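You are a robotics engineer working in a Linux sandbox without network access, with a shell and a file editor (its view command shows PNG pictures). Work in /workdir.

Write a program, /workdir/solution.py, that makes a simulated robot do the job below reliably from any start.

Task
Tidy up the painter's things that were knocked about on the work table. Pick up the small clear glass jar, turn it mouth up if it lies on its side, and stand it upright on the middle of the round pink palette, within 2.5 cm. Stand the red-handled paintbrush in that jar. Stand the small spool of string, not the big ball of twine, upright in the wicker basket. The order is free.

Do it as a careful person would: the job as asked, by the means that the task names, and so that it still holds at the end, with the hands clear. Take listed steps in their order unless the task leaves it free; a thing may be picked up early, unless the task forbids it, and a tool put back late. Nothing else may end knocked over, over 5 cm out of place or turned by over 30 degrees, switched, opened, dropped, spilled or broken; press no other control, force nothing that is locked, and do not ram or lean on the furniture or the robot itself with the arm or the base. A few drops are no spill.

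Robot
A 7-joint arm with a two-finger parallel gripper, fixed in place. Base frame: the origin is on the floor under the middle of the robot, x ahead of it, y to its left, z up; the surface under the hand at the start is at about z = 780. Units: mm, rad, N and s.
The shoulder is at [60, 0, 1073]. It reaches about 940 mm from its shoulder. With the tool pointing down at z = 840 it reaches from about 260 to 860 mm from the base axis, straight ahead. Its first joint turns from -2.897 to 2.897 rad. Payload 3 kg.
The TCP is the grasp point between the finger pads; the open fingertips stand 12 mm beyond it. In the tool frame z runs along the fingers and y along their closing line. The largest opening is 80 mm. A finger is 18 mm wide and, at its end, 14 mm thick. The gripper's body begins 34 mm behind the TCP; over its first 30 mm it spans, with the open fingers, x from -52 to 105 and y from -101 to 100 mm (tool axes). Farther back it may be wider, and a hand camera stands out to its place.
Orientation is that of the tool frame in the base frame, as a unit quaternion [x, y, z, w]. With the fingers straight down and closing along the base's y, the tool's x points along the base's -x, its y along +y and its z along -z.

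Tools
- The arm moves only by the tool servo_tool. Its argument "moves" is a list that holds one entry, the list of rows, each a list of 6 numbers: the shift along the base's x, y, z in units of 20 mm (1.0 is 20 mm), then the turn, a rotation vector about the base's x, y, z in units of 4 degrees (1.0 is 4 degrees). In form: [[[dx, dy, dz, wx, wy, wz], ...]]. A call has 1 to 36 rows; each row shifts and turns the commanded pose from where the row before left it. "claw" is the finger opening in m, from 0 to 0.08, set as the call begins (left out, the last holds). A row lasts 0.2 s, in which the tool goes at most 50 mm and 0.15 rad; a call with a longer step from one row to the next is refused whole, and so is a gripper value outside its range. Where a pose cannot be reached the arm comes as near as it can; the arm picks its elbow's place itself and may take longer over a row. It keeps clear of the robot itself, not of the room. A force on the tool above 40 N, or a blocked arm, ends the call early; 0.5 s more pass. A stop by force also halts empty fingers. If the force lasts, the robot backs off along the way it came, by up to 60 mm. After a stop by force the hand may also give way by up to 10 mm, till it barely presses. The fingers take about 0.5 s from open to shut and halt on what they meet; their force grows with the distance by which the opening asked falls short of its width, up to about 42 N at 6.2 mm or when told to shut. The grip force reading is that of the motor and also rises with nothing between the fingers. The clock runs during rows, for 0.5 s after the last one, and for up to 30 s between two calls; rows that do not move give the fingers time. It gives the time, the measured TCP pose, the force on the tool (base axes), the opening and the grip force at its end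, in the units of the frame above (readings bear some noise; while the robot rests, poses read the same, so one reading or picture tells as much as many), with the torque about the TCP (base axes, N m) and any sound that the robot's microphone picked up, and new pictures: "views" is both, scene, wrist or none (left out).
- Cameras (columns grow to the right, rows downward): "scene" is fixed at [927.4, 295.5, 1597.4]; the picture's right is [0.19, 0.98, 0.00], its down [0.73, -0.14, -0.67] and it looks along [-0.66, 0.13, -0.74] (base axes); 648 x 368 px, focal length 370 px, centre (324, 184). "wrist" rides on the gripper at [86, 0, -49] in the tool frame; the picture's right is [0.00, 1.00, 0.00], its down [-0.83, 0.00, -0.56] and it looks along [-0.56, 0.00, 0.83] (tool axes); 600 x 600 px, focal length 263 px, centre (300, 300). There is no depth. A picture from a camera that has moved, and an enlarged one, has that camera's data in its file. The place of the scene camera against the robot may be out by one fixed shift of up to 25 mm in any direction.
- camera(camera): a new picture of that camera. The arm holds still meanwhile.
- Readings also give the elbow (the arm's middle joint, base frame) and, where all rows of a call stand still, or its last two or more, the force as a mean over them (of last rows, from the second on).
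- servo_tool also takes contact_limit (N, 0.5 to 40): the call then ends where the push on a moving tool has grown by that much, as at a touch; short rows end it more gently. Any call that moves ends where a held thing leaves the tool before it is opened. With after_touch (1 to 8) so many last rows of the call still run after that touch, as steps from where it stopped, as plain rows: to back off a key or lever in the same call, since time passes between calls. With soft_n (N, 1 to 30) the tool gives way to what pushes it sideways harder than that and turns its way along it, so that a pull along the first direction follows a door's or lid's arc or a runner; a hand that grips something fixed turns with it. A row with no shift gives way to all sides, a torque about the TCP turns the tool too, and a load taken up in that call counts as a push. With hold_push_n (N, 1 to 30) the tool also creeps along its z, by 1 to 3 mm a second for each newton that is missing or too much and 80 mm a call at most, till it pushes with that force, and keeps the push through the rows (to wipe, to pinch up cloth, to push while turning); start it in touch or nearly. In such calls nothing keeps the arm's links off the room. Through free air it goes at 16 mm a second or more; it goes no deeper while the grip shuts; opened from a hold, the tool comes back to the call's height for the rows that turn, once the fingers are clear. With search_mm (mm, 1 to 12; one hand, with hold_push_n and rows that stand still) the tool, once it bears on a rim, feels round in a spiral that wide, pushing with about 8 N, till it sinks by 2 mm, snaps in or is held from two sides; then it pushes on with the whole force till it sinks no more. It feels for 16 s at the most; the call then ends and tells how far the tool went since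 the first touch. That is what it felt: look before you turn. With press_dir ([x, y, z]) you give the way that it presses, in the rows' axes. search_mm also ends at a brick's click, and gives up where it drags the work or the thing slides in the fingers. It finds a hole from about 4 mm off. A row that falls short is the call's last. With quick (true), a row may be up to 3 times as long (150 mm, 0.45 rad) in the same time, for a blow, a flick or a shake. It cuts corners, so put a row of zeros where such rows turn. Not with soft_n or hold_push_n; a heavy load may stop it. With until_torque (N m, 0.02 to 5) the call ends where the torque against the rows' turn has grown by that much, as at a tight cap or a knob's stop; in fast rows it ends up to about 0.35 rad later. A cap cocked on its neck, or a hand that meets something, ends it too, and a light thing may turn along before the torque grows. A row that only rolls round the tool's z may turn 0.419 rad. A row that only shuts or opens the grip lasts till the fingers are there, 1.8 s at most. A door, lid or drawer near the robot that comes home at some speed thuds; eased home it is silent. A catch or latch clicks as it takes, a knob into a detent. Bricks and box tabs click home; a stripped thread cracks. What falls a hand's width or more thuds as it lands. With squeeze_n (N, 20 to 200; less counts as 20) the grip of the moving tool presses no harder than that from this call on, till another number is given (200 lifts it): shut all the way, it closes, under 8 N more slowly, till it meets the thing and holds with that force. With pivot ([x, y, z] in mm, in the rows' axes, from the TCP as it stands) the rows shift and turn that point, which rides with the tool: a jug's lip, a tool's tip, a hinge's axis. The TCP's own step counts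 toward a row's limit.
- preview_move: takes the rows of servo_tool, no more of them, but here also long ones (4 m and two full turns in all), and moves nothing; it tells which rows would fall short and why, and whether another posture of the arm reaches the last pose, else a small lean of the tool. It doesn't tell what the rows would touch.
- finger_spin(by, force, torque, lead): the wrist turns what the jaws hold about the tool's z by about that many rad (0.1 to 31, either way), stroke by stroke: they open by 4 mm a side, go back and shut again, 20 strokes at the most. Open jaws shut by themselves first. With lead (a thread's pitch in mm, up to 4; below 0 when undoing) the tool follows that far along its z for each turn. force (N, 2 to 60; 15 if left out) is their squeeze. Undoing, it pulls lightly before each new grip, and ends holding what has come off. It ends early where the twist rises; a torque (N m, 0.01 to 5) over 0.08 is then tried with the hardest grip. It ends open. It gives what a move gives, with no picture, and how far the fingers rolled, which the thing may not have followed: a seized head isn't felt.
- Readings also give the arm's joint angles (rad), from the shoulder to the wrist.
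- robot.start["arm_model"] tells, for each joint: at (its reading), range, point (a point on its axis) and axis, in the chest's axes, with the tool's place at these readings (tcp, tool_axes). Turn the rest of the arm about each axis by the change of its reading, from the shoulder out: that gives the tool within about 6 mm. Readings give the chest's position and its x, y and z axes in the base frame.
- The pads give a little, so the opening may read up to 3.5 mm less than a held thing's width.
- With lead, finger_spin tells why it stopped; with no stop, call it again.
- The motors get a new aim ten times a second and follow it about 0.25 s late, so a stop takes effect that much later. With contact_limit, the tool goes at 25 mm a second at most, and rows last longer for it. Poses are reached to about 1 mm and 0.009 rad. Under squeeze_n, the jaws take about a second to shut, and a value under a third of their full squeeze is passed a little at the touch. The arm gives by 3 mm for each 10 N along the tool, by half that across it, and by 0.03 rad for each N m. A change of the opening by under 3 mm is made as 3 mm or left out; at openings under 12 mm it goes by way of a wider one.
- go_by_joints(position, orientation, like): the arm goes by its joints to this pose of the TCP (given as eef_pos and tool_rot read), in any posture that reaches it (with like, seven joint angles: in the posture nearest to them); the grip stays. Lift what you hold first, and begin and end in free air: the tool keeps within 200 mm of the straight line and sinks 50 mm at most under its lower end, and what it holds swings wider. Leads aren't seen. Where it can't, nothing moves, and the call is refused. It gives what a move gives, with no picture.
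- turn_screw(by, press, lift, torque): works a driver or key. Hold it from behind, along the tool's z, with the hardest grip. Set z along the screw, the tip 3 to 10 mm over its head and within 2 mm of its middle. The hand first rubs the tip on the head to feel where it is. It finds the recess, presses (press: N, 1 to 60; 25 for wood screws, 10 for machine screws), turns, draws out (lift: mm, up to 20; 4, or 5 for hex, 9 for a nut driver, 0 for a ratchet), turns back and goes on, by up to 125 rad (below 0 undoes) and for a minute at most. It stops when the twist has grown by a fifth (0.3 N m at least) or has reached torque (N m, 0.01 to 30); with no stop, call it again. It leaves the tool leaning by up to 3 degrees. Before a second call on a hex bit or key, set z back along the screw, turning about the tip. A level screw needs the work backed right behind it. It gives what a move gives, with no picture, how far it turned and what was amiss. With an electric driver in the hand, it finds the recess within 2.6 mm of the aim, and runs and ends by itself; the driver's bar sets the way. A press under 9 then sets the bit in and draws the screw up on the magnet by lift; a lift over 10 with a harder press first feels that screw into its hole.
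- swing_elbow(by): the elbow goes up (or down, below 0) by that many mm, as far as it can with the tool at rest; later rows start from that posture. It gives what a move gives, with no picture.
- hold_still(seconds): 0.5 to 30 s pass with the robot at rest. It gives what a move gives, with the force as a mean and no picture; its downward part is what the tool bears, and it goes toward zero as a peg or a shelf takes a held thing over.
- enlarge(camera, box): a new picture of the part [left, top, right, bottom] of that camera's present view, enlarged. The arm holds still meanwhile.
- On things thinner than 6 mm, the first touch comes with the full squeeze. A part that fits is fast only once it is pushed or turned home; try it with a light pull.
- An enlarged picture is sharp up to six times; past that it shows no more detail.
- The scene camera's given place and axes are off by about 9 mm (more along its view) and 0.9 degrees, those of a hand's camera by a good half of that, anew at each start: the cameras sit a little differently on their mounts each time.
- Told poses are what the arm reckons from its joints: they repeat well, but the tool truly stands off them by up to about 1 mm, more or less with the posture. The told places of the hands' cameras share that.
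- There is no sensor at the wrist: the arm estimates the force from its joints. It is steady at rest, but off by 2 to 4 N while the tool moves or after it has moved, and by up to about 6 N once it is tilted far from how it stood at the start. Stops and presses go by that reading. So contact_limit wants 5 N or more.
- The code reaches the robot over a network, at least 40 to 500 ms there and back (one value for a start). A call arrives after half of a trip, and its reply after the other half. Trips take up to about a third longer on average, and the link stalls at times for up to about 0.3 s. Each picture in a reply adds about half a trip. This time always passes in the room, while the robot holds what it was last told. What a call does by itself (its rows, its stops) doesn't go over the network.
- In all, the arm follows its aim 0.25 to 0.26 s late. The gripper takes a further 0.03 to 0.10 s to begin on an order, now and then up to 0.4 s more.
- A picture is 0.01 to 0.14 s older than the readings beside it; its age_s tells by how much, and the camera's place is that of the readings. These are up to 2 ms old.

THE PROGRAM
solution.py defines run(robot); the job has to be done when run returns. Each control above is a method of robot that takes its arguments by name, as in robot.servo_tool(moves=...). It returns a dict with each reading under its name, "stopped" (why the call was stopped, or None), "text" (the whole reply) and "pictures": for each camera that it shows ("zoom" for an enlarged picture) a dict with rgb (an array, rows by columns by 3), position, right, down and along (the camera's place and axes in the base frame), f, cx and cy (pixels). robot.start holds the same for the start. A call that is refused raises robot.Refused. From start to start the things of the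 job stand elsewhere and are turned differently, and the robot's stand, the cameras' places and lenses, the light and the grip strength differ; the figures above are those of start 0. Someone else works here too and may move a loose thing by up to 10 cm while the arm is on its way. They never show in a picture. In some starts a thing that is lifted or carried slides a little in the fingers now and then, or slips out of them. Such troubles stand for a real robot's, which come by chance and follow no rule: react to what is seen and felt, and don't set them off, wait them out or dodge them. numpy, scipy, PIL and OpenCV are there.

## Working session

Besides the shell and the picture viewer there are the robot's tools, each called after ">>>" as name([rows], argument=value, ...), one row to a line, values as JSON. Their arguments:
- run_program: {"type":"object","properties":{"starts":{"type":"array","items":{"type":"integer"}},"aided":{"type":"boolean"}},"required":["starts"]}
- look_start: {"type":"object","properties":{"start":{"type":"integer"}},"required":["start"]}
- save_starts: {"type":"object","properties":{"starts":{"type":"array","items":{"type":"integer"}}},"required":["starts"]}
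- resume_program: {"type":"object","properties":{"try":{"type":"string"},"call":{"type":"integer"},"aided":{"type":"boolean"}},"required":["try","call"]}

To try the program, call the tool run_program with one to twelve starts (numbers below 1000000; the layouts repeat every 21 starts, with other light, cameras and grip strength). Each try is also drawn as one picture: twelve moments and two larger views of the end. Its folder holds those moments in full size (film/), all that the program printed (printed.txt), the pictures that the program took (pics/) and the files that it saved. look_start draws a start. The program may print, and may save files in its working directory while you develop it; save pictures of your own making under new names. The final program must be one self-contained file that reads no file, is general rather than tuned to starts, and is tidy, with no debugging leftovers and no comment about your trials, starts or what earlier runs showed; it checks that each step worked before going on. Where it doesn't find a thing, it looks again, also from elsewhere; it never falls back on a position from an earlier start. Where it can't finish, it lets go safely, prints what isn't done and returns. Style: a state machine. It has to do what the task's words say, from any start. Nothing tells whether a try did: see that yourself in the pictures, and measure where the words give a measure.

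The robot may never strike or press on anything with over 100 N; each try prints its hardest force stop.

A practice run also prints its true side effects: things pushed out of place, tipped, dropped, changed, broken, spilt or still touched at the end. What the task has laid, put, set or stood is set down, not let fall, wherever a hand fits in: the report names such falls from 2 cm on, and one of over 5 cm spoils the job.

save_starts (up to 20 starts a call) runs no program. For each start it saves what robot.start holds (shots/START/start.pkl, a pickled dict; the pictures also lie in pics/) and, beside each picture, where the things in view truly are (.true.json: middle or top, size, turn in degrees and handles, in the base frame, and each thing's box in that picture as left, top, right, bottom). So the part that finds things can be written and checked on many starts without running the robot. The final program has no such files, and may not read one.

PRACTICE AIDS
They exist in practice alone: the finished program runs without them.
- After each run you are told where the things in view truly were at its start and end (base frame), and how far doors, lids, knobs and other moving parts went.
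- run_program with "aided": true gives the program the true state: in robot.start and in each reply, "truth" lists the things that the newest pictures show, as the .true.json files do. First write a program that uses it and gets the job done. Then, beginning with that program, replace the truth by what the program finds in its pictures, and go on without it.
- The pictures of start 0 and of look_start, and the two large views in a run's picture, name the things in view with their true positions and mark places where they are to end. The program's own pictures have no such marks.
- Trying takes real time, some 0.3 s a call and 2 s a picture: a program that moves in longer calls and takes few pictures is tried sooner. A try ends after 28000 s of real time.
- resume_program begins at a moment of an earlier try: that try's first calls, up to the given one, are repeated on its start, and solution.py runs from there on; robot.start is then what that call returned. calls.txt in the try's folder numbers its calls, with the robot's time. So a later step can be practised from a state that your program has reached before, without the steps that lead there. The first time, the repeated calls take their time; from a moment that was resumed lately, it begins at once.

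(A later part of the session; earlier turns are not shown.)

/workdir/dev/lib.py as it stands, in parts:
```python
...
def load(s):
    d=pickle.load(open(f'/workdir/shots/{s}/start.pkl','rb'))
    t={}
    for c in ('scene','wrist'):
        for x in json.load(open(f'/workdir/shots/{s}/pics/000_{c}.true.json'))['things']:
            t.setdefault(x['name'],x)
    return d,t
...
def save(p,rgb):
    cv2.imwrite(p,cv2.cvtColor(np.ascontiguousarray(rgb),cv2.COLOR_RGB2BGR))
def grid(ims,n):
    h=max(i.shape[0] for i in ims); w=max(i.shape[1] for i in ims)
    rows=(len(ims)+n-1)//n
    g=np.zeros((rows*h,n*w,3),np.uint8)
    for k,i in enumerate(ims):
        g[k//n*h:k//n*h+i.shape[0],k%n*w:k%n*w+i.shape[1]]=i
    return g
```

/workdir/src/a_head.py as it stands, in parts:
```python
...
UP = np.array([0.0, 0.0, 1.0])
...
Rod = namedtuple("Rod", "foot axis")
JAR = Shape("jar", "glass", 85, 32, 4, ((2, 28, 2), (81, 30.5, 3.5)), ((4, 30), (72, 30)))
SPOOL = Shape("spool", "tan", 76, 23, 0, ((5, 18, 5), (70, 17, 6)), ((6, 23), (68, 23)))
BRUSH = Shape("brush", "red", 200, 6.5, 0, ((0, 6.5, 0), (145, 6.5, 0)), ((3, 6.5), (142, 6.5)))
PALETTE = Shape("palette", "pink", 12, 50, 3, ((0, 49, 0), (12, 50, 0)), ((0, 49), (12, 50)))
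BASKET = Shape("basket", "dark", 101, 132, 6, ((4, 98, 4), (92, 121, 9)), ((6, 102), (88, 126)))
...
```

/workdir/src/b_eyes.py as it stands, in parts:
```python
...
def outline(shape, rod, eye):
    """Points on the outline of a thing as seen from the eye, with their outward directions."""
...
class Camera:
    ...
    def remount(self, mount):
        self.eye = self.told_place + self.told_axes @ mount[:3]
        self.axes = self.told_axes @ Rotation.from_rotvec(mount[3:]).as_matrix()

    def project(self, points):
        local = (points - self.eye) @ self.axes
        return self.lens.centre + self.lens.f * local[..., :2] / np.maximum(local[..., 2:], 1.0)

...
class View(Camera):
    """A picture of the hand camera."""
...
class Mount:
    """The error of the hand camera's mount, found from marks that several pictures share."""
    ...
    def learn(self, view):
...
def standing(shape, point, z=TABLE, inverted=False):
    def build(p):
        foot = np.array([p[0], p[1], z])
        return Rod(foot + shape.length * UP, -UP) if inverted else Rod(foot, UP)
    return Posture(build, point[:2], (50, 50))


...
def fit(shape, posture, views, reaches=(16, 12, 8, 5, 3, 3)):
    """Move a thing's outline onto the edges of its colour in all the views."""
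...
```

```bash
cd /workdir; cat dev/lib.py; cat dev/t2.py; cat dev/t3.py; ls runs runs/005_start4; cat runs/005_start4/dev.txt | cut -c1-220
```

```text
import pickle, json, os, numpy as np, cv2
def load(s):
    d=pickle.load(open(f'/workdir/shots/{s}/start.pkl','rb'))
    t={}
    for c in ('scene','wrist'):
        for x in json.load(open(f'/workdir/shots/{s}/pics/000_{c}.true.json'))['things']:
            t.setdefault(x['name'],x)
    return d,t
def starts():
    return sorted(int(x) for x in os.listdir('/workdir/shots'))
def save(p,rgb):
    cv2.imwrite(p,cv2.cvtColor(np.ascontiguousarray(rgb),cv2.COLOR_RGB2BGR))
def grid(ims,n):
    h=max(i.shape[0] for i in ims); w=max(i.shape[1] for i in ims)
    rows=(len(ims)+n-1)//n
    g=np.zeros((rows*h,n*w,3),np.uint8)
    for k,i in enumerate(ims):
        g[k//n*h:k//n*h+i.shape[0],k%n*w:k%n*w+i.shape[1]]=i
    return g
import sys,time; sys.path.insert(0,'/workdir/dev')
from lib import *
exec(''.join(open(f'/workdir/src/{n}.py').read() for n in ('a_head','b_eyes','c_plan','d_job')))
np.set_printoptions(precision=2,suppress=True,linewidth=200)
NAME={'jar':'brush jar','spool':'string spool','brush':'wash brush','palette':'round palette','basket':'wicker basket'}
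ims=[]
for s in (4,11,15):
    o=dict(pickle.load(open(f'/workdir/runs/004_start{s}/data.pkl','rb')))
    T={}
    for r in o.values():
        for t in r['truth']: T.setdefault(t['name'],t)
    m=Mount(); V={}
    for k,r in o.items():
        V[k]=View(r,m.error,None); m.learn(V[k])
    vs=[V[k] for k in ('s0','s1','s2','s3')]
    C=np.array(T['round palette']['centre'])
    G=floor_grid(C,760,4.); top=ndimage.binary_dilation(table_top(vs,G),iterations=3); things={}
    for sh in (PALETTE,BASKET,SPOOL,JAR,BRUSH):
        f=search(sh,vs,G,top,things); t=T[NAME[sh.name]]; c=np.array(t.get('centre',t.get('top')))
        print(s,sh.name,f"{f.score:.2f} {np.round(middle(sh,f.rod)-c,1)} {f.rod.axis}")
        g=floor_grid(c,200,4.); things[sh]=search(sh,list(V.values()),g,np.ones(g.shape[:2]),things).rod
    t0=time.time(); room=Room(vs+[V['jar1'],V['jar2'],V['b0']],C,things); print('room',time.time()-t0)
    h=((room.clutter<0)*np.arange(1,33)*8).max(2); im=cv2.applyColorMap(np.clip(h,0,255).astype(np.uint8),cv2.COLORMAP_TURBO)[...,::-1].copy(); im[(h==0)&(room.inland[...,0]>0)]=255
    im=cv2.resize(im,None,fx=2.5,fy=2.5,interpolation=0)
    for sh,r in things.items():
        p=(middle(sh,r)-room.origin)/8*2.5; cv2.circle(im,(int(p[1]),int(p[0])),int(sh.radius/8*2.5),(255,0,255),1)
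    ims.append(im)
    arm=Arm(o['start']); P=Planner(arm,room); r=o['s3']; R=Rotation.from_quat(r['tool_rot']).as_matrix()
    pose=np.array([*r['eef_pos'],bearing(np.array(r['eef_pos'])-arm.shoulder)+np.pi,np.radians(-20)])
    for sh in LOOSE:
        for home in (True,False):
            t0=time.time(); W=P.plans(sh,home,pose,np.array(r['joint angles']))
            print('  ',sh.name,home,len(W),round(time.time()-t0,1),*[f"{p.cost:.1f} g{p.grasp[:3].round()}{np.degrees(p.grasp[3:]).round()} s{p.setting[:3].round()}{np.degrees(p.setting[3:]).round()}" for p,_ in W[:1]])
        if sh is JAR: things[JAR]=Rod(things[PALETTE].foot+3*UP,UP)
save('/workdir/dev/t.png',grid(ims,3))
import sys,time; sys.path.insert(0,'/workdir/dev')
from lib import *
exec(''.join(open(f'/workdir/src/{n}.py').read() for n in ('a_head','b_eyes','c_plan','d_job')))
np.set_printoptions(precision=2,suppress=True,linewidth=200)
ims=[]
def crop(v,img,c,half,S=200):
    uv=v.project(c); k=S/(2*half)
    M=np.array([[k,0,-(uv[0]-.5-half)*k],[0,k,-(uv[1]-.5-half)*k]])
    return cv2.warpAffine(img,M,(S,S),flags=cv2.INTER_LINEAR)
for s,sh,c in ((11,JAR,np.array([527,313,823.])),(15,SPOOL,np.array([294,403,818.]))):
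    o=dict(pickle.load(open(f'/workdir/runs/004_start{s}/data.pkl','rb')))
    m=Mount(); V={}
    for k,r in o.items():
        V[k]=View(r,m.error,None); m.learn(V[k])
    vs=[V[k] for k in ('s0','s1','s2','s3')]
    f=fit(sh,standing(sh,c),vs); print(f, judged(sh,f,vs).score,[outline_score(sh,f.rod,[v]) for v in vs])
    G=floor_grid(c,760,4.); top=ndimage.binary_dilation(table_top(vs,G),iterations=3)
    print(blobs(sh,vs,G,top,False,8))
    for v in vs:
        ims.append(crop(v,v.rgb,c,45)); ims.append(crop(v,(np.dstack([v.maps['tan'],v.maps['glass'],v.clear*.3])*255).astype(np.uint8),c,45))
save('/workdir/dev/t.png',grid(ims,8))
runs:
003_start0
004_start11
004_start15
004_start4
005_start4

runs/005_start4:
calls.txt
dev.txt
film
film.png
log.pkl
pics
printed.txt
solution.py
SURVEY #0 t=0.0 
   search palette 0.99 seen 4.0 [517. 238. 786.] [0. 0. 1.] err [-0.47 -0.76 0. ] tilt0
   search basket 0.97 seen 2.1 [866.  56. 830.] [0. 0. 1.] err [-3.07 0.33] tiltNone
   search spool 0.97 seen 2.8 [337. 303. 818.] [0. 0. 1.] err [-0.96 -0.61 0. ] tilt0
   search jar 0.85 seen 2.4 [481. -12. 811.] [-0.    1.    0.03] err [-0.5  1.89 0.29] tilt89
   search brush 0.99 seen 2.6 [425.  67. 787.] [0.9  0.45 0.  ] err [1.93 0.85 0.78] tilt0
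CHOOSE #8 t=11.8 
INSPECT #8 t=11.8 spool
   refit basket 0.97 seen 2.0 [865.  56. 830.] [0. 0. 1.] err [-3.76 0.43] tiltNone
   search basket 0.97 seen 2.0 [866.  56. 830.] [0. 0. 1.] err [-3.23 -0.06] tiltNone
   refit spool 0.97 seen 2.0 [337. 304. 818.] [0. 0. 1.] err [-0.89 -0.15 0. ] tilt0
   search spool 0.97 seen 2.0 [337. 304. 818.] [0. 0. 1.] err [-0.89 -0.15 0. ] tilt0
PREPARE #16 t=28.8 spool
   plan cost 3.3 of 24 home=True g=[337. 304. 841.][302. -10.] s=[865.  56. 847.][318. -10.] hold=[-10.6   0.   60.1]
APPROACH #17 t=28.8 spool
   refit spool 0.94 seen 1.0 [337. 304. 818.] [0. 0. 1.] err [-1.16 -0.33 0. ] tilt0
GRASP #19 t=35.1 spool
   #21 t=40.0 z=840.7 w=71.9 ff=0.1 F=[-1.6, -1.2, -1.0] q=[ 0.37  0.13  0.45  2.63 -0.48  0.49 -0.87] 
   #22 t=42.0 z=840.7 w=45.3 ff=40.0 F=[-1.6, -1.1, -1.3] q=[ 0.37  0.13  0.45  2.63 -0.48  0.49 -0.87] 
CARRY #23 t=43.6 spool
   hold [-17.3  -0.4  74.8] -15.7 at [865.  57. 968.] err [ -0.03  1.57 -15.58] tilt1
   refit basket 0.73 seen 0.7 [870.  56. 830.] [0. 0. 1.] err [1.26 0.48] tiltNone
   plan cost 0.8 of 8 home=True g=[337. 304. 841.][302. -10.] s=[867.  59. 863.][318. -16.] hold=[-17.3  -0.4  74.8]
SET_DOWN #26 t=51.8 spool
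   hold [-17.1   0.4  73.8] -16.4 at [867.  59. 983.] err [ 0.47 -0.14 -15.46] tilt6
   #29 t=59.6 z=875.5 w=45.3 ff=39.6 F=[-2.2, -0.5, -0.7] q=[ 0.01  1.    0.16  1.08 -0.43  0.92 -2.09] 
   #30 t=62.9 z=856.9 w=45.3 ff=40.1 F=[-1.8, -0.3, -1.3] q=[ 0.01  1.03  0.16  1.07 -0.43  0.89 -2.09] 
RELEASE #31 t=62.9 spool
   #32 t=65.2 z=857.2 w=72.2 ff=0.2 F=[-2.0, -0.8, -0.3] q=[ 0.01  1.03  0.16  1.07 -0.43  0.89 -2.09] 
SURVEY #33 t=67.5 spool
   search palette 0.99 seen 4.0 [517. 238. 786.] [0. 0. 1.] err [-0.26 -0.52 0. ] tilt0
   refit palette 0.99 seen 4.0 [517. 238. 786.] [0. 0. 1.] err [-0.26 -0.52 0. ] tilt0
   search basket 0.96 seen 2.1 [867.  56. 830.] [0. 0. 1.] err [-2.38 0.32] tiltNone
   refit basket 0.96 seen 2.1 [867.  56. 830.] [0. 0. 1.] err [-2.37 0.31] tiltNone
   search spool 0.94 seen 3.0 [877.  49. 824.] [0. 0. 1.] err [ 1.65 -0.87 0. ] tilt0
   refit spool 0.94 seen 3.0 [877.  49. 824.] [0. 0. 1.] err [ 1.7 -0.84 0. ] tilt0
   search jar 0.85 seen 2.5 [481. -12. 811.] [-0.01  1.    0.03] err [-0.1  2.  0.41] tilt89
   refit jar 0.85 seen 2.5 [481. -12. 812.] [-0.01  1.    0.04] err [-0.11 2.06 0.58] tilt89
   search brush 0.98 seen 2.6 [425.  67. 787.] [0.89 0.45 0.01] err [2.08 0.83 1.05] tilt0
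   refit brush 0.98 seen 2.6 [425.  67. 787.] [0.89 0.45 0.01] err [2.08 0.83 1.05] tilt0
CHOOSE #41 t=82.7 spool
INSPECT #41 t=82.7 jar
   refit palette 1.00 seen 2.0 [517. 239. 786.] [0. 0. 1.] err [-0.34 -0.4  0. ] tilt0
   search palette 1.00 seen 2.0 [517. 239. 786.] [0. 0. 1.] err [-0.34 -0.4  0. ] tilt0
   refit jar 0.77 seen 2.0 [480. -13. 813.] [-0.    1.    0.07] err [-0.66 0.54 1.81] tilt89
   search jar 0.77 seen 2.0 [480. -13. 813.] [-0.    1.    0.07] err [-0.68 0.53 1.74] tilt89
PREPARE #49 t=96.2 jar
   plan cost 3.2 of 18 home=True g=[480.  13. 819.][270. -41.] s=[519. 235. 852.][297.  45.] hold=[45.7 -0.  51.7]
APPROACH #50 t=96.2 jar
   refit jar 0.83 seen 1.0 [480. -13. 813.] [-0.    1.    0.07] err [-0.93 0.96 1.81] tilt89
GRASP #52 t=103.3 jar
   #54 t=108.3 z=820.0 w=80.0 ff=0.0 F=[0.5, -0.5, -0.4] q=[ 0.16  0.29  0.07  2.47 -1.01  0.89 -0.48] 
   #55 t=110.2 z=819.9 w=61.1 ff=40.5 F=[0.4, -0.3, -0.4] q=[ 0.16  0.29  0.07  2.47 -1.01  0.9  -0.48] 
CARRY #56 t=111.9 jar
   hold [43.  -0.1 52.8] 44.0 at [511. 186. 885.] err [ 0.48 -1.12 0.7 ] tilt2
   refit palette 1.00 seen 0.6 [514. 244. 786.] [0. 0. 1.] err [-2.9 5.  0. ] tilt0
   plan cost 0.0 of 8 home=True g=[480.  13. 819.][270. -41.] s=[517. 239. 851.][298.  44.] hold=[43.  -0.1 52.8]
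SET_DOWN #59 t=118.5 jar
   hold [43.4  0.4 51.8] 45.1 at [517. 239. 882.] err [ 0.08 -0.67 0.06] tilt3
   #62 t=126.7 z=863.3 w=61.1 ff=40.2 F=[-1.1, -0.6, 0.0] q=[ 0.17  0.37  0.11  2.2   0.89  0.99 -2.44] 
   #63 t=128.2 z=861.7 w=61.1 ff=39.9 F=[-0.5, -1.3, 1.0] q=[ 0.17  0.38  0.12  2.2   0.89  0.99 -2.45] stopped in row 4: the force on the tool changed by as much as was asked; the commanded pose now lies on the row's li
RELEASE #64 t=128.2 jar
   #65 t=130.4 z=861.7 w=80.0 ff=0.1 F=[-0.5, -1.3, 0.5] q=[ 0.17  0.38  0.12  2.2   0.89  0.99 -2.45] 
SURVEY #66 t=132.8 jar
   search palette 0.80 seen 4.0 [517. 238. 786.] [0. 0. 1.] err [ 0.26 -0.8  0. ] tilt0
   refit palette 0.80 seen 4.0 [517. 238. 786.] [0. 0. 1.] err [ 0.26 -0.79 0. ] tilt0
   search basket 0.97 seen 2.1 [866.  57. 830.] [0. 0. 1.] err [-2.61 0.63] tiltNone
   refit basket 0.97 seen 2.1 [866.  57. 830.] [0. 0. 1.] err [-2.59 0.61] tiltNone
   search spool 0.95 seen 3.0 [876.  49. 824.] [0. 0. 1.] err [ 0.58 -0.73 0. ] tilt0
   refit spool 0.95 seen 3.0 [876.  49. 824.] [0. 0. 1.] err [ 0.61 -0.73 0. ] tilt0
   search jar 0.68 seen 0.3 [ 233. -371.  810.] [-0.    1.    0.01] err [-282.31 -613.53 -23.64] tilt0
   refit jar 0.34 seen 4.0 [516. 241. 826.] [0. 0. 1.] err [ 1.48 -1.91 -8.5 ] tilt0
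   search brush 0.99 seen 2.6 [425.  67. 787.] [0.89 0.45 0.  ] err [2.15 0.91 0.97] tilt0
   refit brush 0.99 seen 2.6 [425.  67. 787.] [0.89 0.45 0.  ] err [2.15 0.91 0.97] tilt0
CHOOSE #74 t=147.6 jar
INSPECT #74 t=147.6 jar
   refit palette 0.87 seen 2.0 [516. 238. 786.] [0. 0. 1.] err [-0.58 -0.58 0. ] tilt0
   search palette 0.87 seen 2.0 [516. 238. 786.] [0. 0. 1.] err [-0.58 -0.58 0. ] tilt0
   refit jar 0.21 seen 2.0 [ 215. -382.  810.] [-0.01  1.   -0.01] err [-299.55 -625.28 -23.62] tilt0
   search jar 0.29 seen 2.0 [ 204. -412.  813.] [ 1.   -0.01  0.08] err [-311.49 -655.39 -20.76] tilt0
SURVEY #82 t=164.2 jar
   search palette 0.80 seen 4.0 [517. 238. 786.] [0. 0. 1.] err [ 0.31 -0.81 0. ] tilt0
   refit palette 0.80 seen 4.0 [517. 238. 786.] [0. 0. 1.] err [ 0.31 -0.81 0. ] tilt0
   search basket 0.97 seen 2.1 [866.  56. 830.] [0. 0. 1.] err [-2.61 0.33] tiltNone
   refit basket 0.97 seen 2.1 [866.  56. 830.] [0. 0. 1.] err [-2.6  0.32] tiltNone
   search spool 0.95 seen 3.0 [876.  49. 824.] [0. 0. 1.] err [ 0.6 -0.64 0. ] tilt0
   refit spool 0.94 seen 3.0 [875.  49. 824.] [0. 0. 1.] err [ 0.3 -0.76 0. ] tilt0
   search jar 0.70 seen 0.3 [ 233. -366.  810.] [-0.    1.    0.01] err [-282.44 -608.6  -23.72] tilt0
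   search brush 0.99 seen 2.6 [425.  67. 787.] [0.9  0.45 0.  ] err [2.08 1.18 0.78] tilt0
   refit brush 0.99 seen 2.6 [425.  67. 787.] [0.9  0.45 0.  ] err [2.08 1.18 0.78] tilt0
CHOOSE #90 t=178.8 jar
INSPECT #90 t=178.8 jar
   refit palette 0.88 seen 2.0 [517. 239. 786.] [0. 0. 1.] err [-0.43 -0.49 0. ] tilt0
   search palette 0.88 seen 2.0 [517. 239. 786.] [0. 0. 1.] err [-0.43 -0.49 0. ] tilt0
   refit jar 0.19 seen 2.0 [ 216. -375.  810.] [-0.01  1.    0.01] err [-298.94 -617.85 -23.63] tilt0
   search jar 0.25 seen 1.3 [ 214. -202.  811.] [-0.04  1.   -0.01] err [-300.56 -445.2  -23.44] tilt0
SURVEY #98 t=194.9 jar
   search palette 0.80 seen 4.0 [517. 238. 786.] [0. 0. 1.] err [ 0.36 -0.92 0. ] tilt0
   refit palette 0.80 seen 4.0 [517. 238. 786.] [0. 0. 1.] err [ 0.36 -0.92 0. ] tilt0
   search basket 0.97 seen 2.1 [866.  56. 830.] [0. 0. 1.] err [-2.6  0.44] tiltNone
   refit basket 0.97 seen 2.1 [866.  56. 830.] [0. 0. 1.] err [-2.58 0.43] tiltNone
   search spool 0.93 seen 3.0 [876.  49. 824.] [0. 0. 1.] err [ 1.28 -0.78 0. ] tilt0
   refit spool 0.93 seen 3.0 [876.  49. 824.] [0. 0. 1.] err [ 1.14 -0.89 0. ] tilt0
   search jar 0.67 seen 0.3 [ 233. -368.  810.] [0.   1.   0.01] err [-282.29 -610.78 -23.63] tilt0
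   search brush 0.99 seen 2.6 [425.  67. 787.] [0.89 0.45 0.  ] err [2.17 1.11 0.92] tilt0
   refit brush 0.99 seen 2.6 [425.  67. 787.] [0.89 0.45 0.  ] err [2.17 1.11 0.92] tilt0
CHOOSE #106 t=209.0 jar
INSPECT #106 t=209.0 jar
   refit palette 0.87 seen 2.0 [517. 238. 786.] [0. 0. 1.] err [-0.47 -0.53 0. ] tilt0
   search palette 0.87 seen 2.0 [517. 238. 786.] [0. 0. 1.] err [-0.47 -0.53 0. ] tilt0
   refit jar 0.20 seen 2.0 [ 215. -379.  810.] [-0.01  1.   -0.  ] err [-299.59 -622.27 -23.82] tilt0
   search jar 0.30 seen 2.0 [ 203. -445.  814.] [1.   0.   0.09] err [-311.94 -687.95 -20.25] tilt0
SURVEY #114 t=225.2 jar
   search palette 0.80 seen 4.0 [517. 238. 786.] [0. 0. 1.] err [ 0.36 -0.8  0. ] tilt0
   refit palette 0.80 seen 4.0 [517. 238. 786.] [0. 0. 1.] err [ 0.36 -0.79 0. ] tilt0
   search basket 0.96 seen 2.1 [866.  57. 830.] [0. 0. 1.] err [-2.58 0.67] tiltNone
   refit basket 0.96 seen 2.1 [866.  57. 830.] [0. 0. 1.] err [-2.56 0.67] tiltNone
   search spool 0.92 seen 3.0 [876.  49. 824.] [0. 0. 1.] err [ 1.41 -0.76 0. ] tilt0
   refit spool 0.92 seen 3.0 [876.  49. 824.] [0. 0. 1.] err [ 1.3 -0.85 0. ] tilt0
   search jar 0.67 seen 0.3 [ 232. -370.  810.] [-0.    1.    0.01] err [-282.73 -612.77 -23.64] tilt0
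   search brush 0.99 seen 2.6 [425.  67. 787.] [0.89 0.45 0.  ] err [2.06 1.2 0.81] tilt0
   refit brush 0.99 seen 2.6 [425.  67. 787.] [0.89 0.45 0.  ] err [2.06 1.2 0.81] tilt0
CHOOSE #122 t=239.8 jar
INSPECT #122 t=239.8 jar
   refit palette 0.87 seen 2.0 [516. 238. 786.] [0. 0. 1.] err [-0.59 -0.53 0. ] tilt0
   search palette 0.87 seen 2.0 [516. 238. 786.] [0. 0. 1.] err [-0.59 -0.53 0. ] tilt0
   refit jar 0.19 seen 2.0 [ 216. -381.  810.] [-0.01  1.    0.01] err [-298.67 -624.33 -23.55] tilt0
   search jar 0.26 seen 2.0 [ 204. -446.  813.] [1.   0.01 0.07] err [-310.76 -689.15 -21.14] tilt0
SURVEY #130 t=256.0 jar
   search palette 0.80 seen 4.0 [517. 238. 786.] [0. 0. 1.] err [ 0.47 -0.97 0. ] tilt0
   refit palette 0.80 seen 4.0 [517. 238. 786.] [0. 0. 1.] err [ 0.47 -0.96 0. ] tilt0
   search basket 0.97 seen 2.1 [867.  56. 830.] [0. 0. 1.] err [-2.41 0.23] tiltNone
   refit basket 0.97 seen 2.1 [867.  56. 830.] [0. 0. 1.] err [-2.41 0.22] tiltNone
   search spool 0.94 seen 3.0 [876.  49. 824.] [0. 0. 1.] err [ 0.88 -0.95 0. ] tilt0
   refit spool 0.94 seen 3.0 [876.  49. 824.] [0. 0. 1.] err [ 0.61 -1.1  0. ] tilt0
   search jar 0.67 seen 0.3 [ 232. -371.  810.] [0.   1.   0.01] err [-282.79 -614.14 -23.62] tilt0
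   search brush 0.99 seen 2.6 [425.  67. 787.] [0.89 0.45 0.  ] err [2.18 1.08 0.88] tilt0
   refit brush 0.99 seen 2.6 [425.  67. 787.] [0.89 0.45 0.  ] err [2.18 1.08 0.89] tilt0
CHOOSE #138 t=270.4 jar
INSPECT #138 t=270.4 jar
   refit palette 0.87 seen 2.0 [516. 239. 786.] [0. 0. 1.] err [-0.5 -0.46 0. ] tilt0
   search palette 0.87 seen 2.0 [516. 239. 786.] [0. 0. 1.] err [-0.5 -0.46 0. ] tilt0
   refit jar 0.20 seen 2.0 [ 215. -385.  810.] [-0.  1.  0.] err [-299.52 -627.89 -23.88] tilt0
   search jar 0.27 seen 2.0 [ 203. -401.  813.] [ 1.   -0.01  0.08] err [-311.63 -644.01 -20.8 ] tilt0
SURVEY #146 t=286.6 jar
   search palette 0.80 seen 4.0 [517. 238. 786.] [0. 0. 1.] err [ 0.18 -0.84 0. ] tilt0
   refit palette 0.80 seen 4.0 [517. 238. 786.] [0. 0. 1.] err [ 0.18 -0.84 0. ] tilt0
   search basket 0.97 seen 2.1 [866.  56. 830.] [0. 0. 1.] err [-2.67 0.15] tiltNone
   refit basket 0.97 seen 2.1 [866.  56. 830.] [0. 0. 1.] err [-2.66 0.14] tiltNone
   search spool 0.93 seen 3.0 [876.  49. 824.] [0. 0. 1.] err [ 0.97 -0.83 0. ] tilt0
   refit spool 0.93 seen 3.0 [876.  49. 824.] [0. 0. 1.] err [ 0.73 -0.95 0. ] tilt0
   search jar 0.68 seen 0.3 [ 232. -371.  810.] [-0.01  1.    0.01] err [-282.68 -614.42 -23.69] tilt0
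   search brush 0.99 seen 2.6 [425.  67. 787.] [0.9  0.45 0.  ] err [2.  1.11 0.8 ] tilt0
   refit brush 0.99 seen 2.6 [425.  67. 787.] [0.9  0.45 0.  ] err [2.01 1.11 0.81] tilt0
CHOOSE #154 t=301.0 jar
INSPECT #154 t=301.0 jar
   refit palette 0.87 seen 2.0 [517. 239. 786.] [0. 0. 1.] err [-0.45 -0.35 0. ] tilt0
   search palette 0.87 seen 2.0 [517. 239. 786.] [0. 0. 1.] err [-0.45 -0.35 0. ] tilt0
   refit jar 0.19 seen 2.0 [ 216. -385.  810.] [-0.02  1.    0.01] err [-298.84 -627.72 -23.62] tilt0
   search jar 0.26 seen 1.4 [ 215. -213.  811.] [-0.04  1.    0.03] err [-300.08 -455.72 -22.87] tilt0
SURVEY #162 t=317.0 jar
   search palette 0.80 seen 4.0 [517. 238. 786.] [0. 0. 1.] err [ 0.17 -0.95 0. ] tilt0
   refit palette 0.80 seen 4.0 [517. 238. 786.] [0. 0. 1.] err [ 0.17 -0.95 0. ] tilt0
   search basket 0.97 seen 2.1 [866.  56. 830.] [0. 0. 1.] err [-2.74 0.45] tiltNone
   refit basket 0.97 seen 2.1 [866.  56. 830.] [0. 0. 1.] err [-2.72 0.46] tiltNone
   search spool 0.94 seen 3.0 [876.  49. 824.] [0. 0. 1.] err [ 1.04 -0.75 0. ] tilt0
   refit spool 0.94 seen 3.0 [876.  49. 824.] [0. 0. 1.] err [ 1.1 -0.76 0. ] tilt0
   search jar 0.40 seen 1.9 [382. 699. 811.] [-0.63  0.78  0.02] err [-132.71 456.03 -23.11] tilt0
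   search brush 0.98 seen 2.6 [425.  67. 787.] [0.89 0.45 0.  ] err [1.98 1.07 0.93] tilt0
   refit brush 0.98 seen 2.6 [425.  67. 787.] [0.89 0.45 0.  ] err [1.99 1.07 0.93] tilt0
CHOOSE #170 t=331.5 jar
FINISH #170 t=331.5 jar
```

View /workdir/runs/005_start4/film.png

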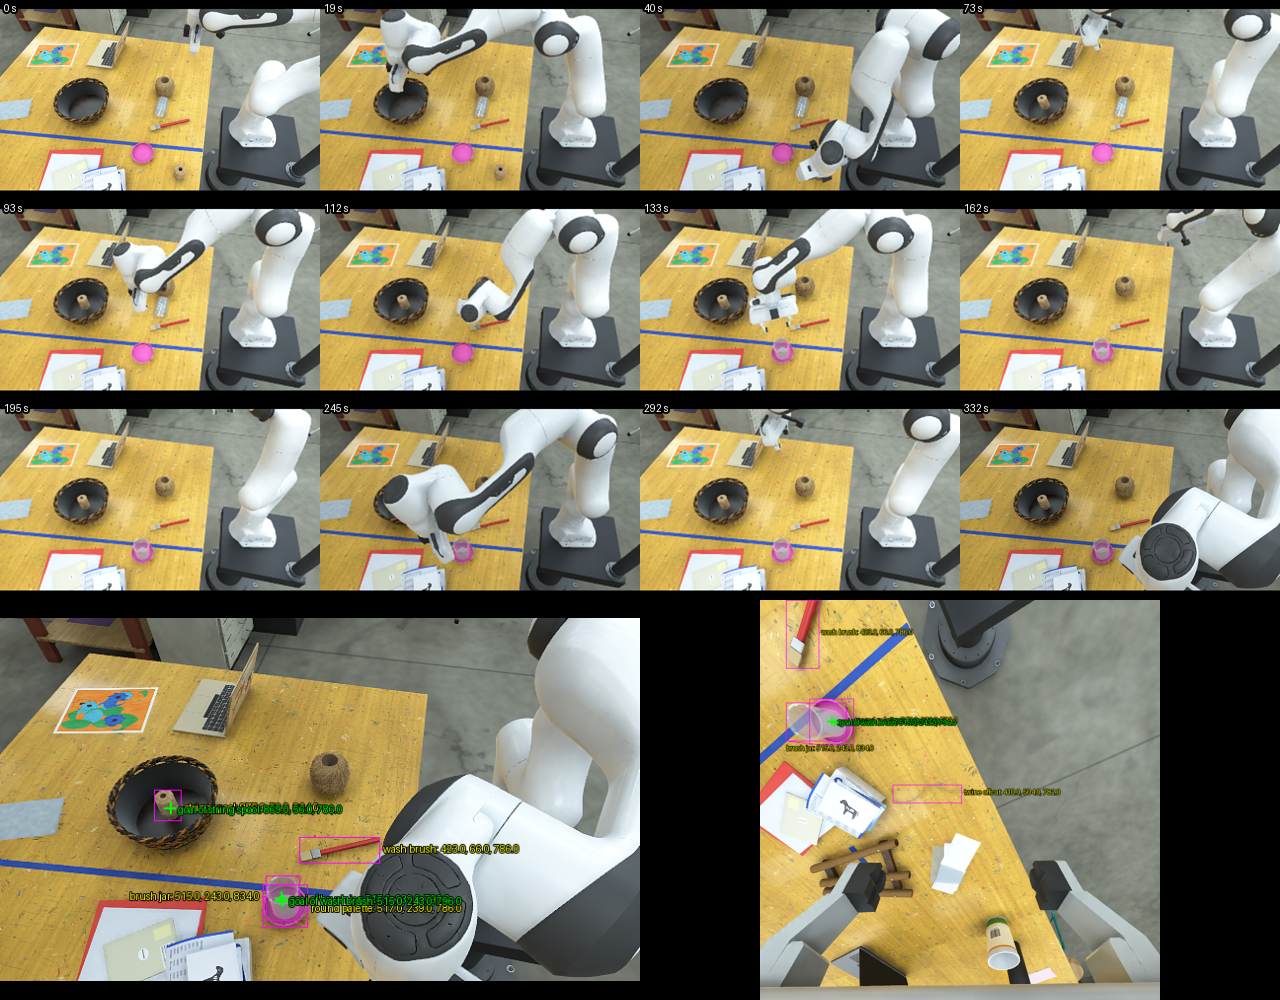

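```bash
cd /workdir; cat > dev/rp.py <<'EOF'
"""offline helpers: load a run's log and rebuild its views"""
import sys,time,glob; sys.path.insert(0,'/workdir/dev')
from lib import *
exec(''.join(open(f'/workdir/src/{n}.py').read() for n in ('a_head','b_eyes','c_plan','d_job')))
np.set_printoptions(precision=2,suppress=True,linewidth=200)
NAME={'jar':'brush jar','spool':'string spool','brush':'wash brush','palette':'round palette','basket':'wicker basket'}
def runlog(name):
    return pickle.load(open(glob.glob(f'/workdir/runs/{name}*/log.pkl')[0],'rb'))
def views_of(L,only=None):
    m=Mount(); V={}; last=None; table=(230,190,95)
    for k,(n,a,r) in enumerate(L):
        if isinstance(r,str) or n=='preview_move': continue
        last={**(last or {}),**r}
        if n in('start','camera') and 'wrist' in r['pictures']:
            if only is not None and k not in only and len(m.views)>=m.ENOUGH_VIEWS: continue
            v=View(last,m.error,table); table=v.table; m.learn(v); v.truth={t['name']:t for t in r.get('truth') or []}; V[k]=v
    for v in V.values(): v.remount(m.error)
    return V
def crop(v,img,c,half,S=200):
    uv=v.project(np.array(c,float)); half=half*v.lens.f/((np.array(c)-v.eye)@v.axes[:,2]); k=S/(2*half)
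    M=np.array([[k,0,-(uv[0]-.5-half)*k],[0,k,-(uv[1]-.5-half)*k]])
    return cv2.warpAffine(img,M,(S,S),flags=cv2.INTER_LINEAR)
def drawn(v,shape,rod,img=None,col=(0,0,255)):
    im=(v.rgb if img is None else img).copy()
    for p in v.project(outline(shape,rod,v.eye)[0]):
        if 0<=p[0]<600 and 0<=p[1]<600: im[int(p[1]),int(p[0])]=col
    return im
def grey(m): return np.dstack([np.clip(m*255,0,255).astype(np.uint8)]*3)
EOF
cat > dev/t4.py <<'EOF'
exec(open('/workdir/dev/rp.py').read())
L=runlog('005'); V=views_of(L,[25,28,31,58,61,64,68,70,72,74,76,78]); print(list(V))
c=[515,243,834]
ims=[crop(V[k],V[k].rgb,c,75,260) for k in (68,70,72,74,76,78)]+[crop(V[k],grey(V[k].maps['glass']),c,75,260) for k in (68,70,72,74,76,78)]
a=grid(ims,6); b=grid([cv2.resize(V[k].rgb,(390,390)) for k in (25,31,58,64)],4)
save('/workdir/dev/t.png',np.vstack([a,b]))
EOF
python3 dev/t4.py
```

```text
[0, 2, 4, 6, 8, 10, 12, 14, 16, 19, 25, 28, 31, 58, 61, 64, 68, 70, 72, 74, 76, 78]
```

View /workdir/dev/t.png

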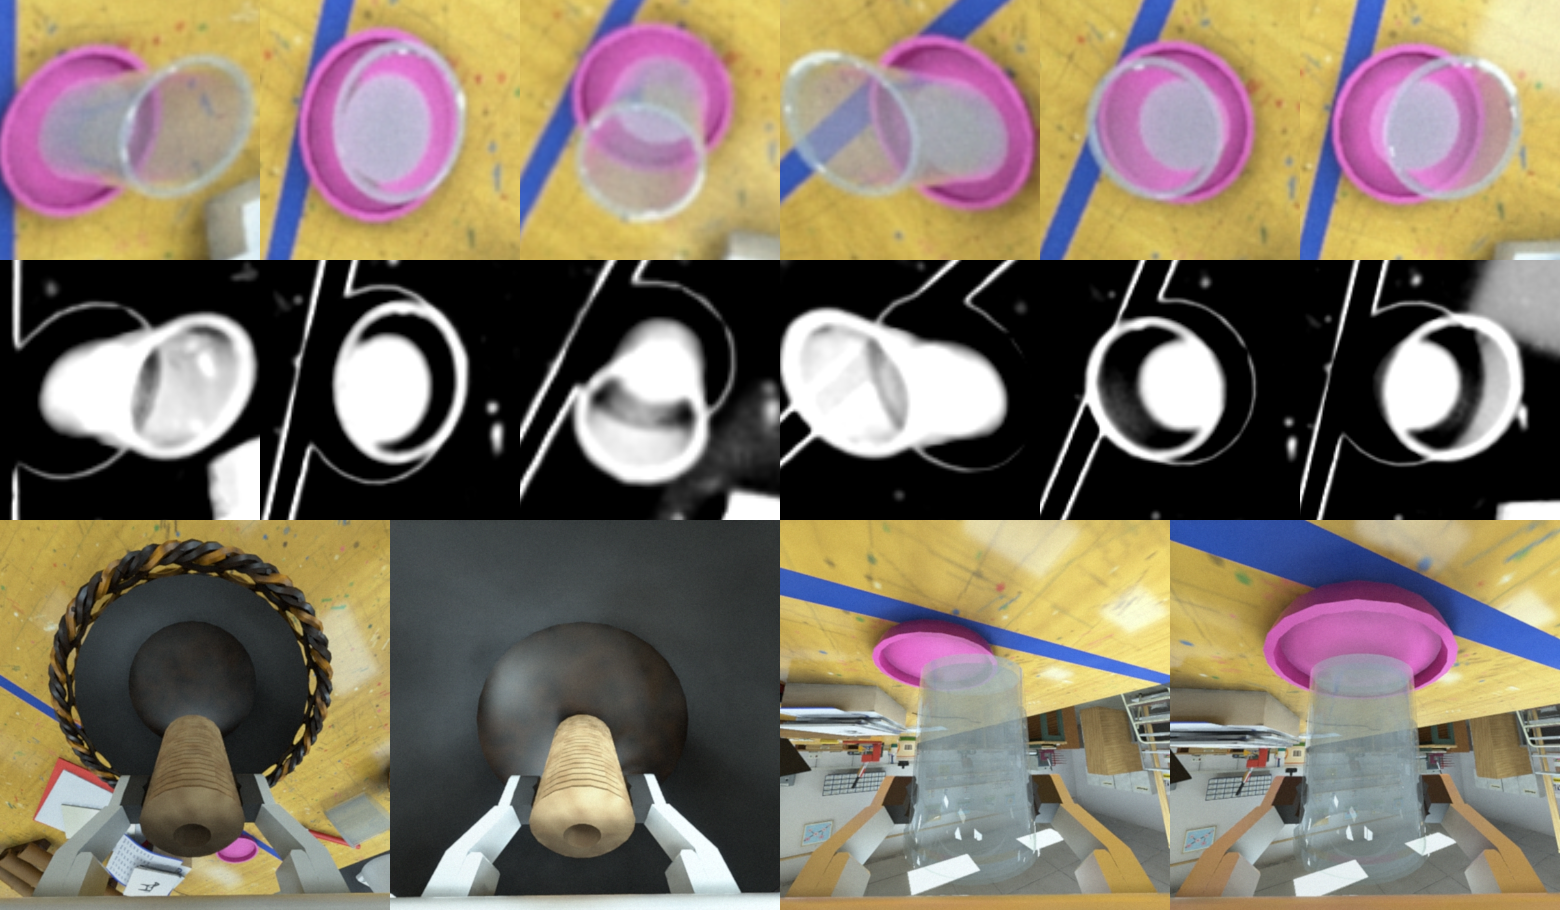

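```bash
cd /workdir; sed -i 's/PALETTE = Shape("palette", "pink", 12, 50, 3,/PALETTE = Shape("palette", "pink", 12, 50, 12,/' src/a_head.py
cat > dev/t4.py <<'EOF'
exec(open('/workdir/dev/rp.py').read())
L=runlog('005'); V=views_of(L,[25,28,31,35,37,39,41,47,49,52,58,61,64,68,70,72,74,76,78])
ims=[]
for k in (25,28,31):
    v=V[k]; t=v.truth['string spool']; print(k,v.table,t)
    rod=Rod(np.array(t['centre'])-38*UP,UP)
    ims+= [drawn(v,SPOOL,rod)[250:560,150:450], grey(v.maps['tan']*v.clear)[250:560,150:450]]
a=grid(ims,6)
c=[481,-13,811]
ks=[2,4,6,47,49,52]
b=grid([crop(V[k],V[k].rgb,c,70,300) for k in ks]+[crop(V[k],grey(V[k].maps['glass']),c,70,300) for k in ks],6)
save('/workdir/dev/t.png',np.vstack([a,b]))
vs=[V[k] for k in (68,70,72,74)]
for inv in (False,True):
  for ws in (vs,[V[76],V[78]]):
    f=fit(JAR,standing(JAR,np.array([517,238.]),792,inv),ws); print(inv,f)
EOF
python3 dev/t4.py
```

```text
25 [190.   165.    86.18] {'name': 'string spool', 'centre': [865.0, 56.0, 945.0], 'size': [46.0, 46.0, 76.0], 'yaw': -15.0, 'tilt': 1, 'foot_top_z': [907.0, 984.0]}
28 [218.45 190.    99.09] {'name': 'string spool', 'centre': [869.0, 56.0, 961.0], 'size': [46.0, 46.0, 76.0], 'yaw': -14.0, 'tilt': 6, 'foot_top_z': [920.0, 1002.0]}
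31 [218.45 190.    99.09] {'name': 'string spool', 'centre': [869.0, 56.0, 834.0], 'size': [46.0, 46.0, 76.0], 'yaw': -14.0, 'tilt': 6, 'foot_top_z': [793.0, 876.0]}
False Fit(rod=Rod(foot=array([515.41, 241.99, 792.  ]), axis=array([0., 0., 1.])), score=np.float32(0.53982943), seen=4.0)
False Fit(rod=Rod(foot=array([514.66, 242.07, 792.  ]), axis=array([0., 0., 1.])), score=np.float32(0.4083514), seen=2.0)
True Fit(rod=Rod(foot=array([517.66, 240.01, 877.  ]), axis=array([-0., -0., -1.])), score=np.float32(0.32753953), seen=4.0)
True Fit(rod=Rod(foot=array([515.45, 237.23, 877.  ]), axis=array([-0., -0., -1.])), score=np.float32(0.17375499), seen=2.0)
```

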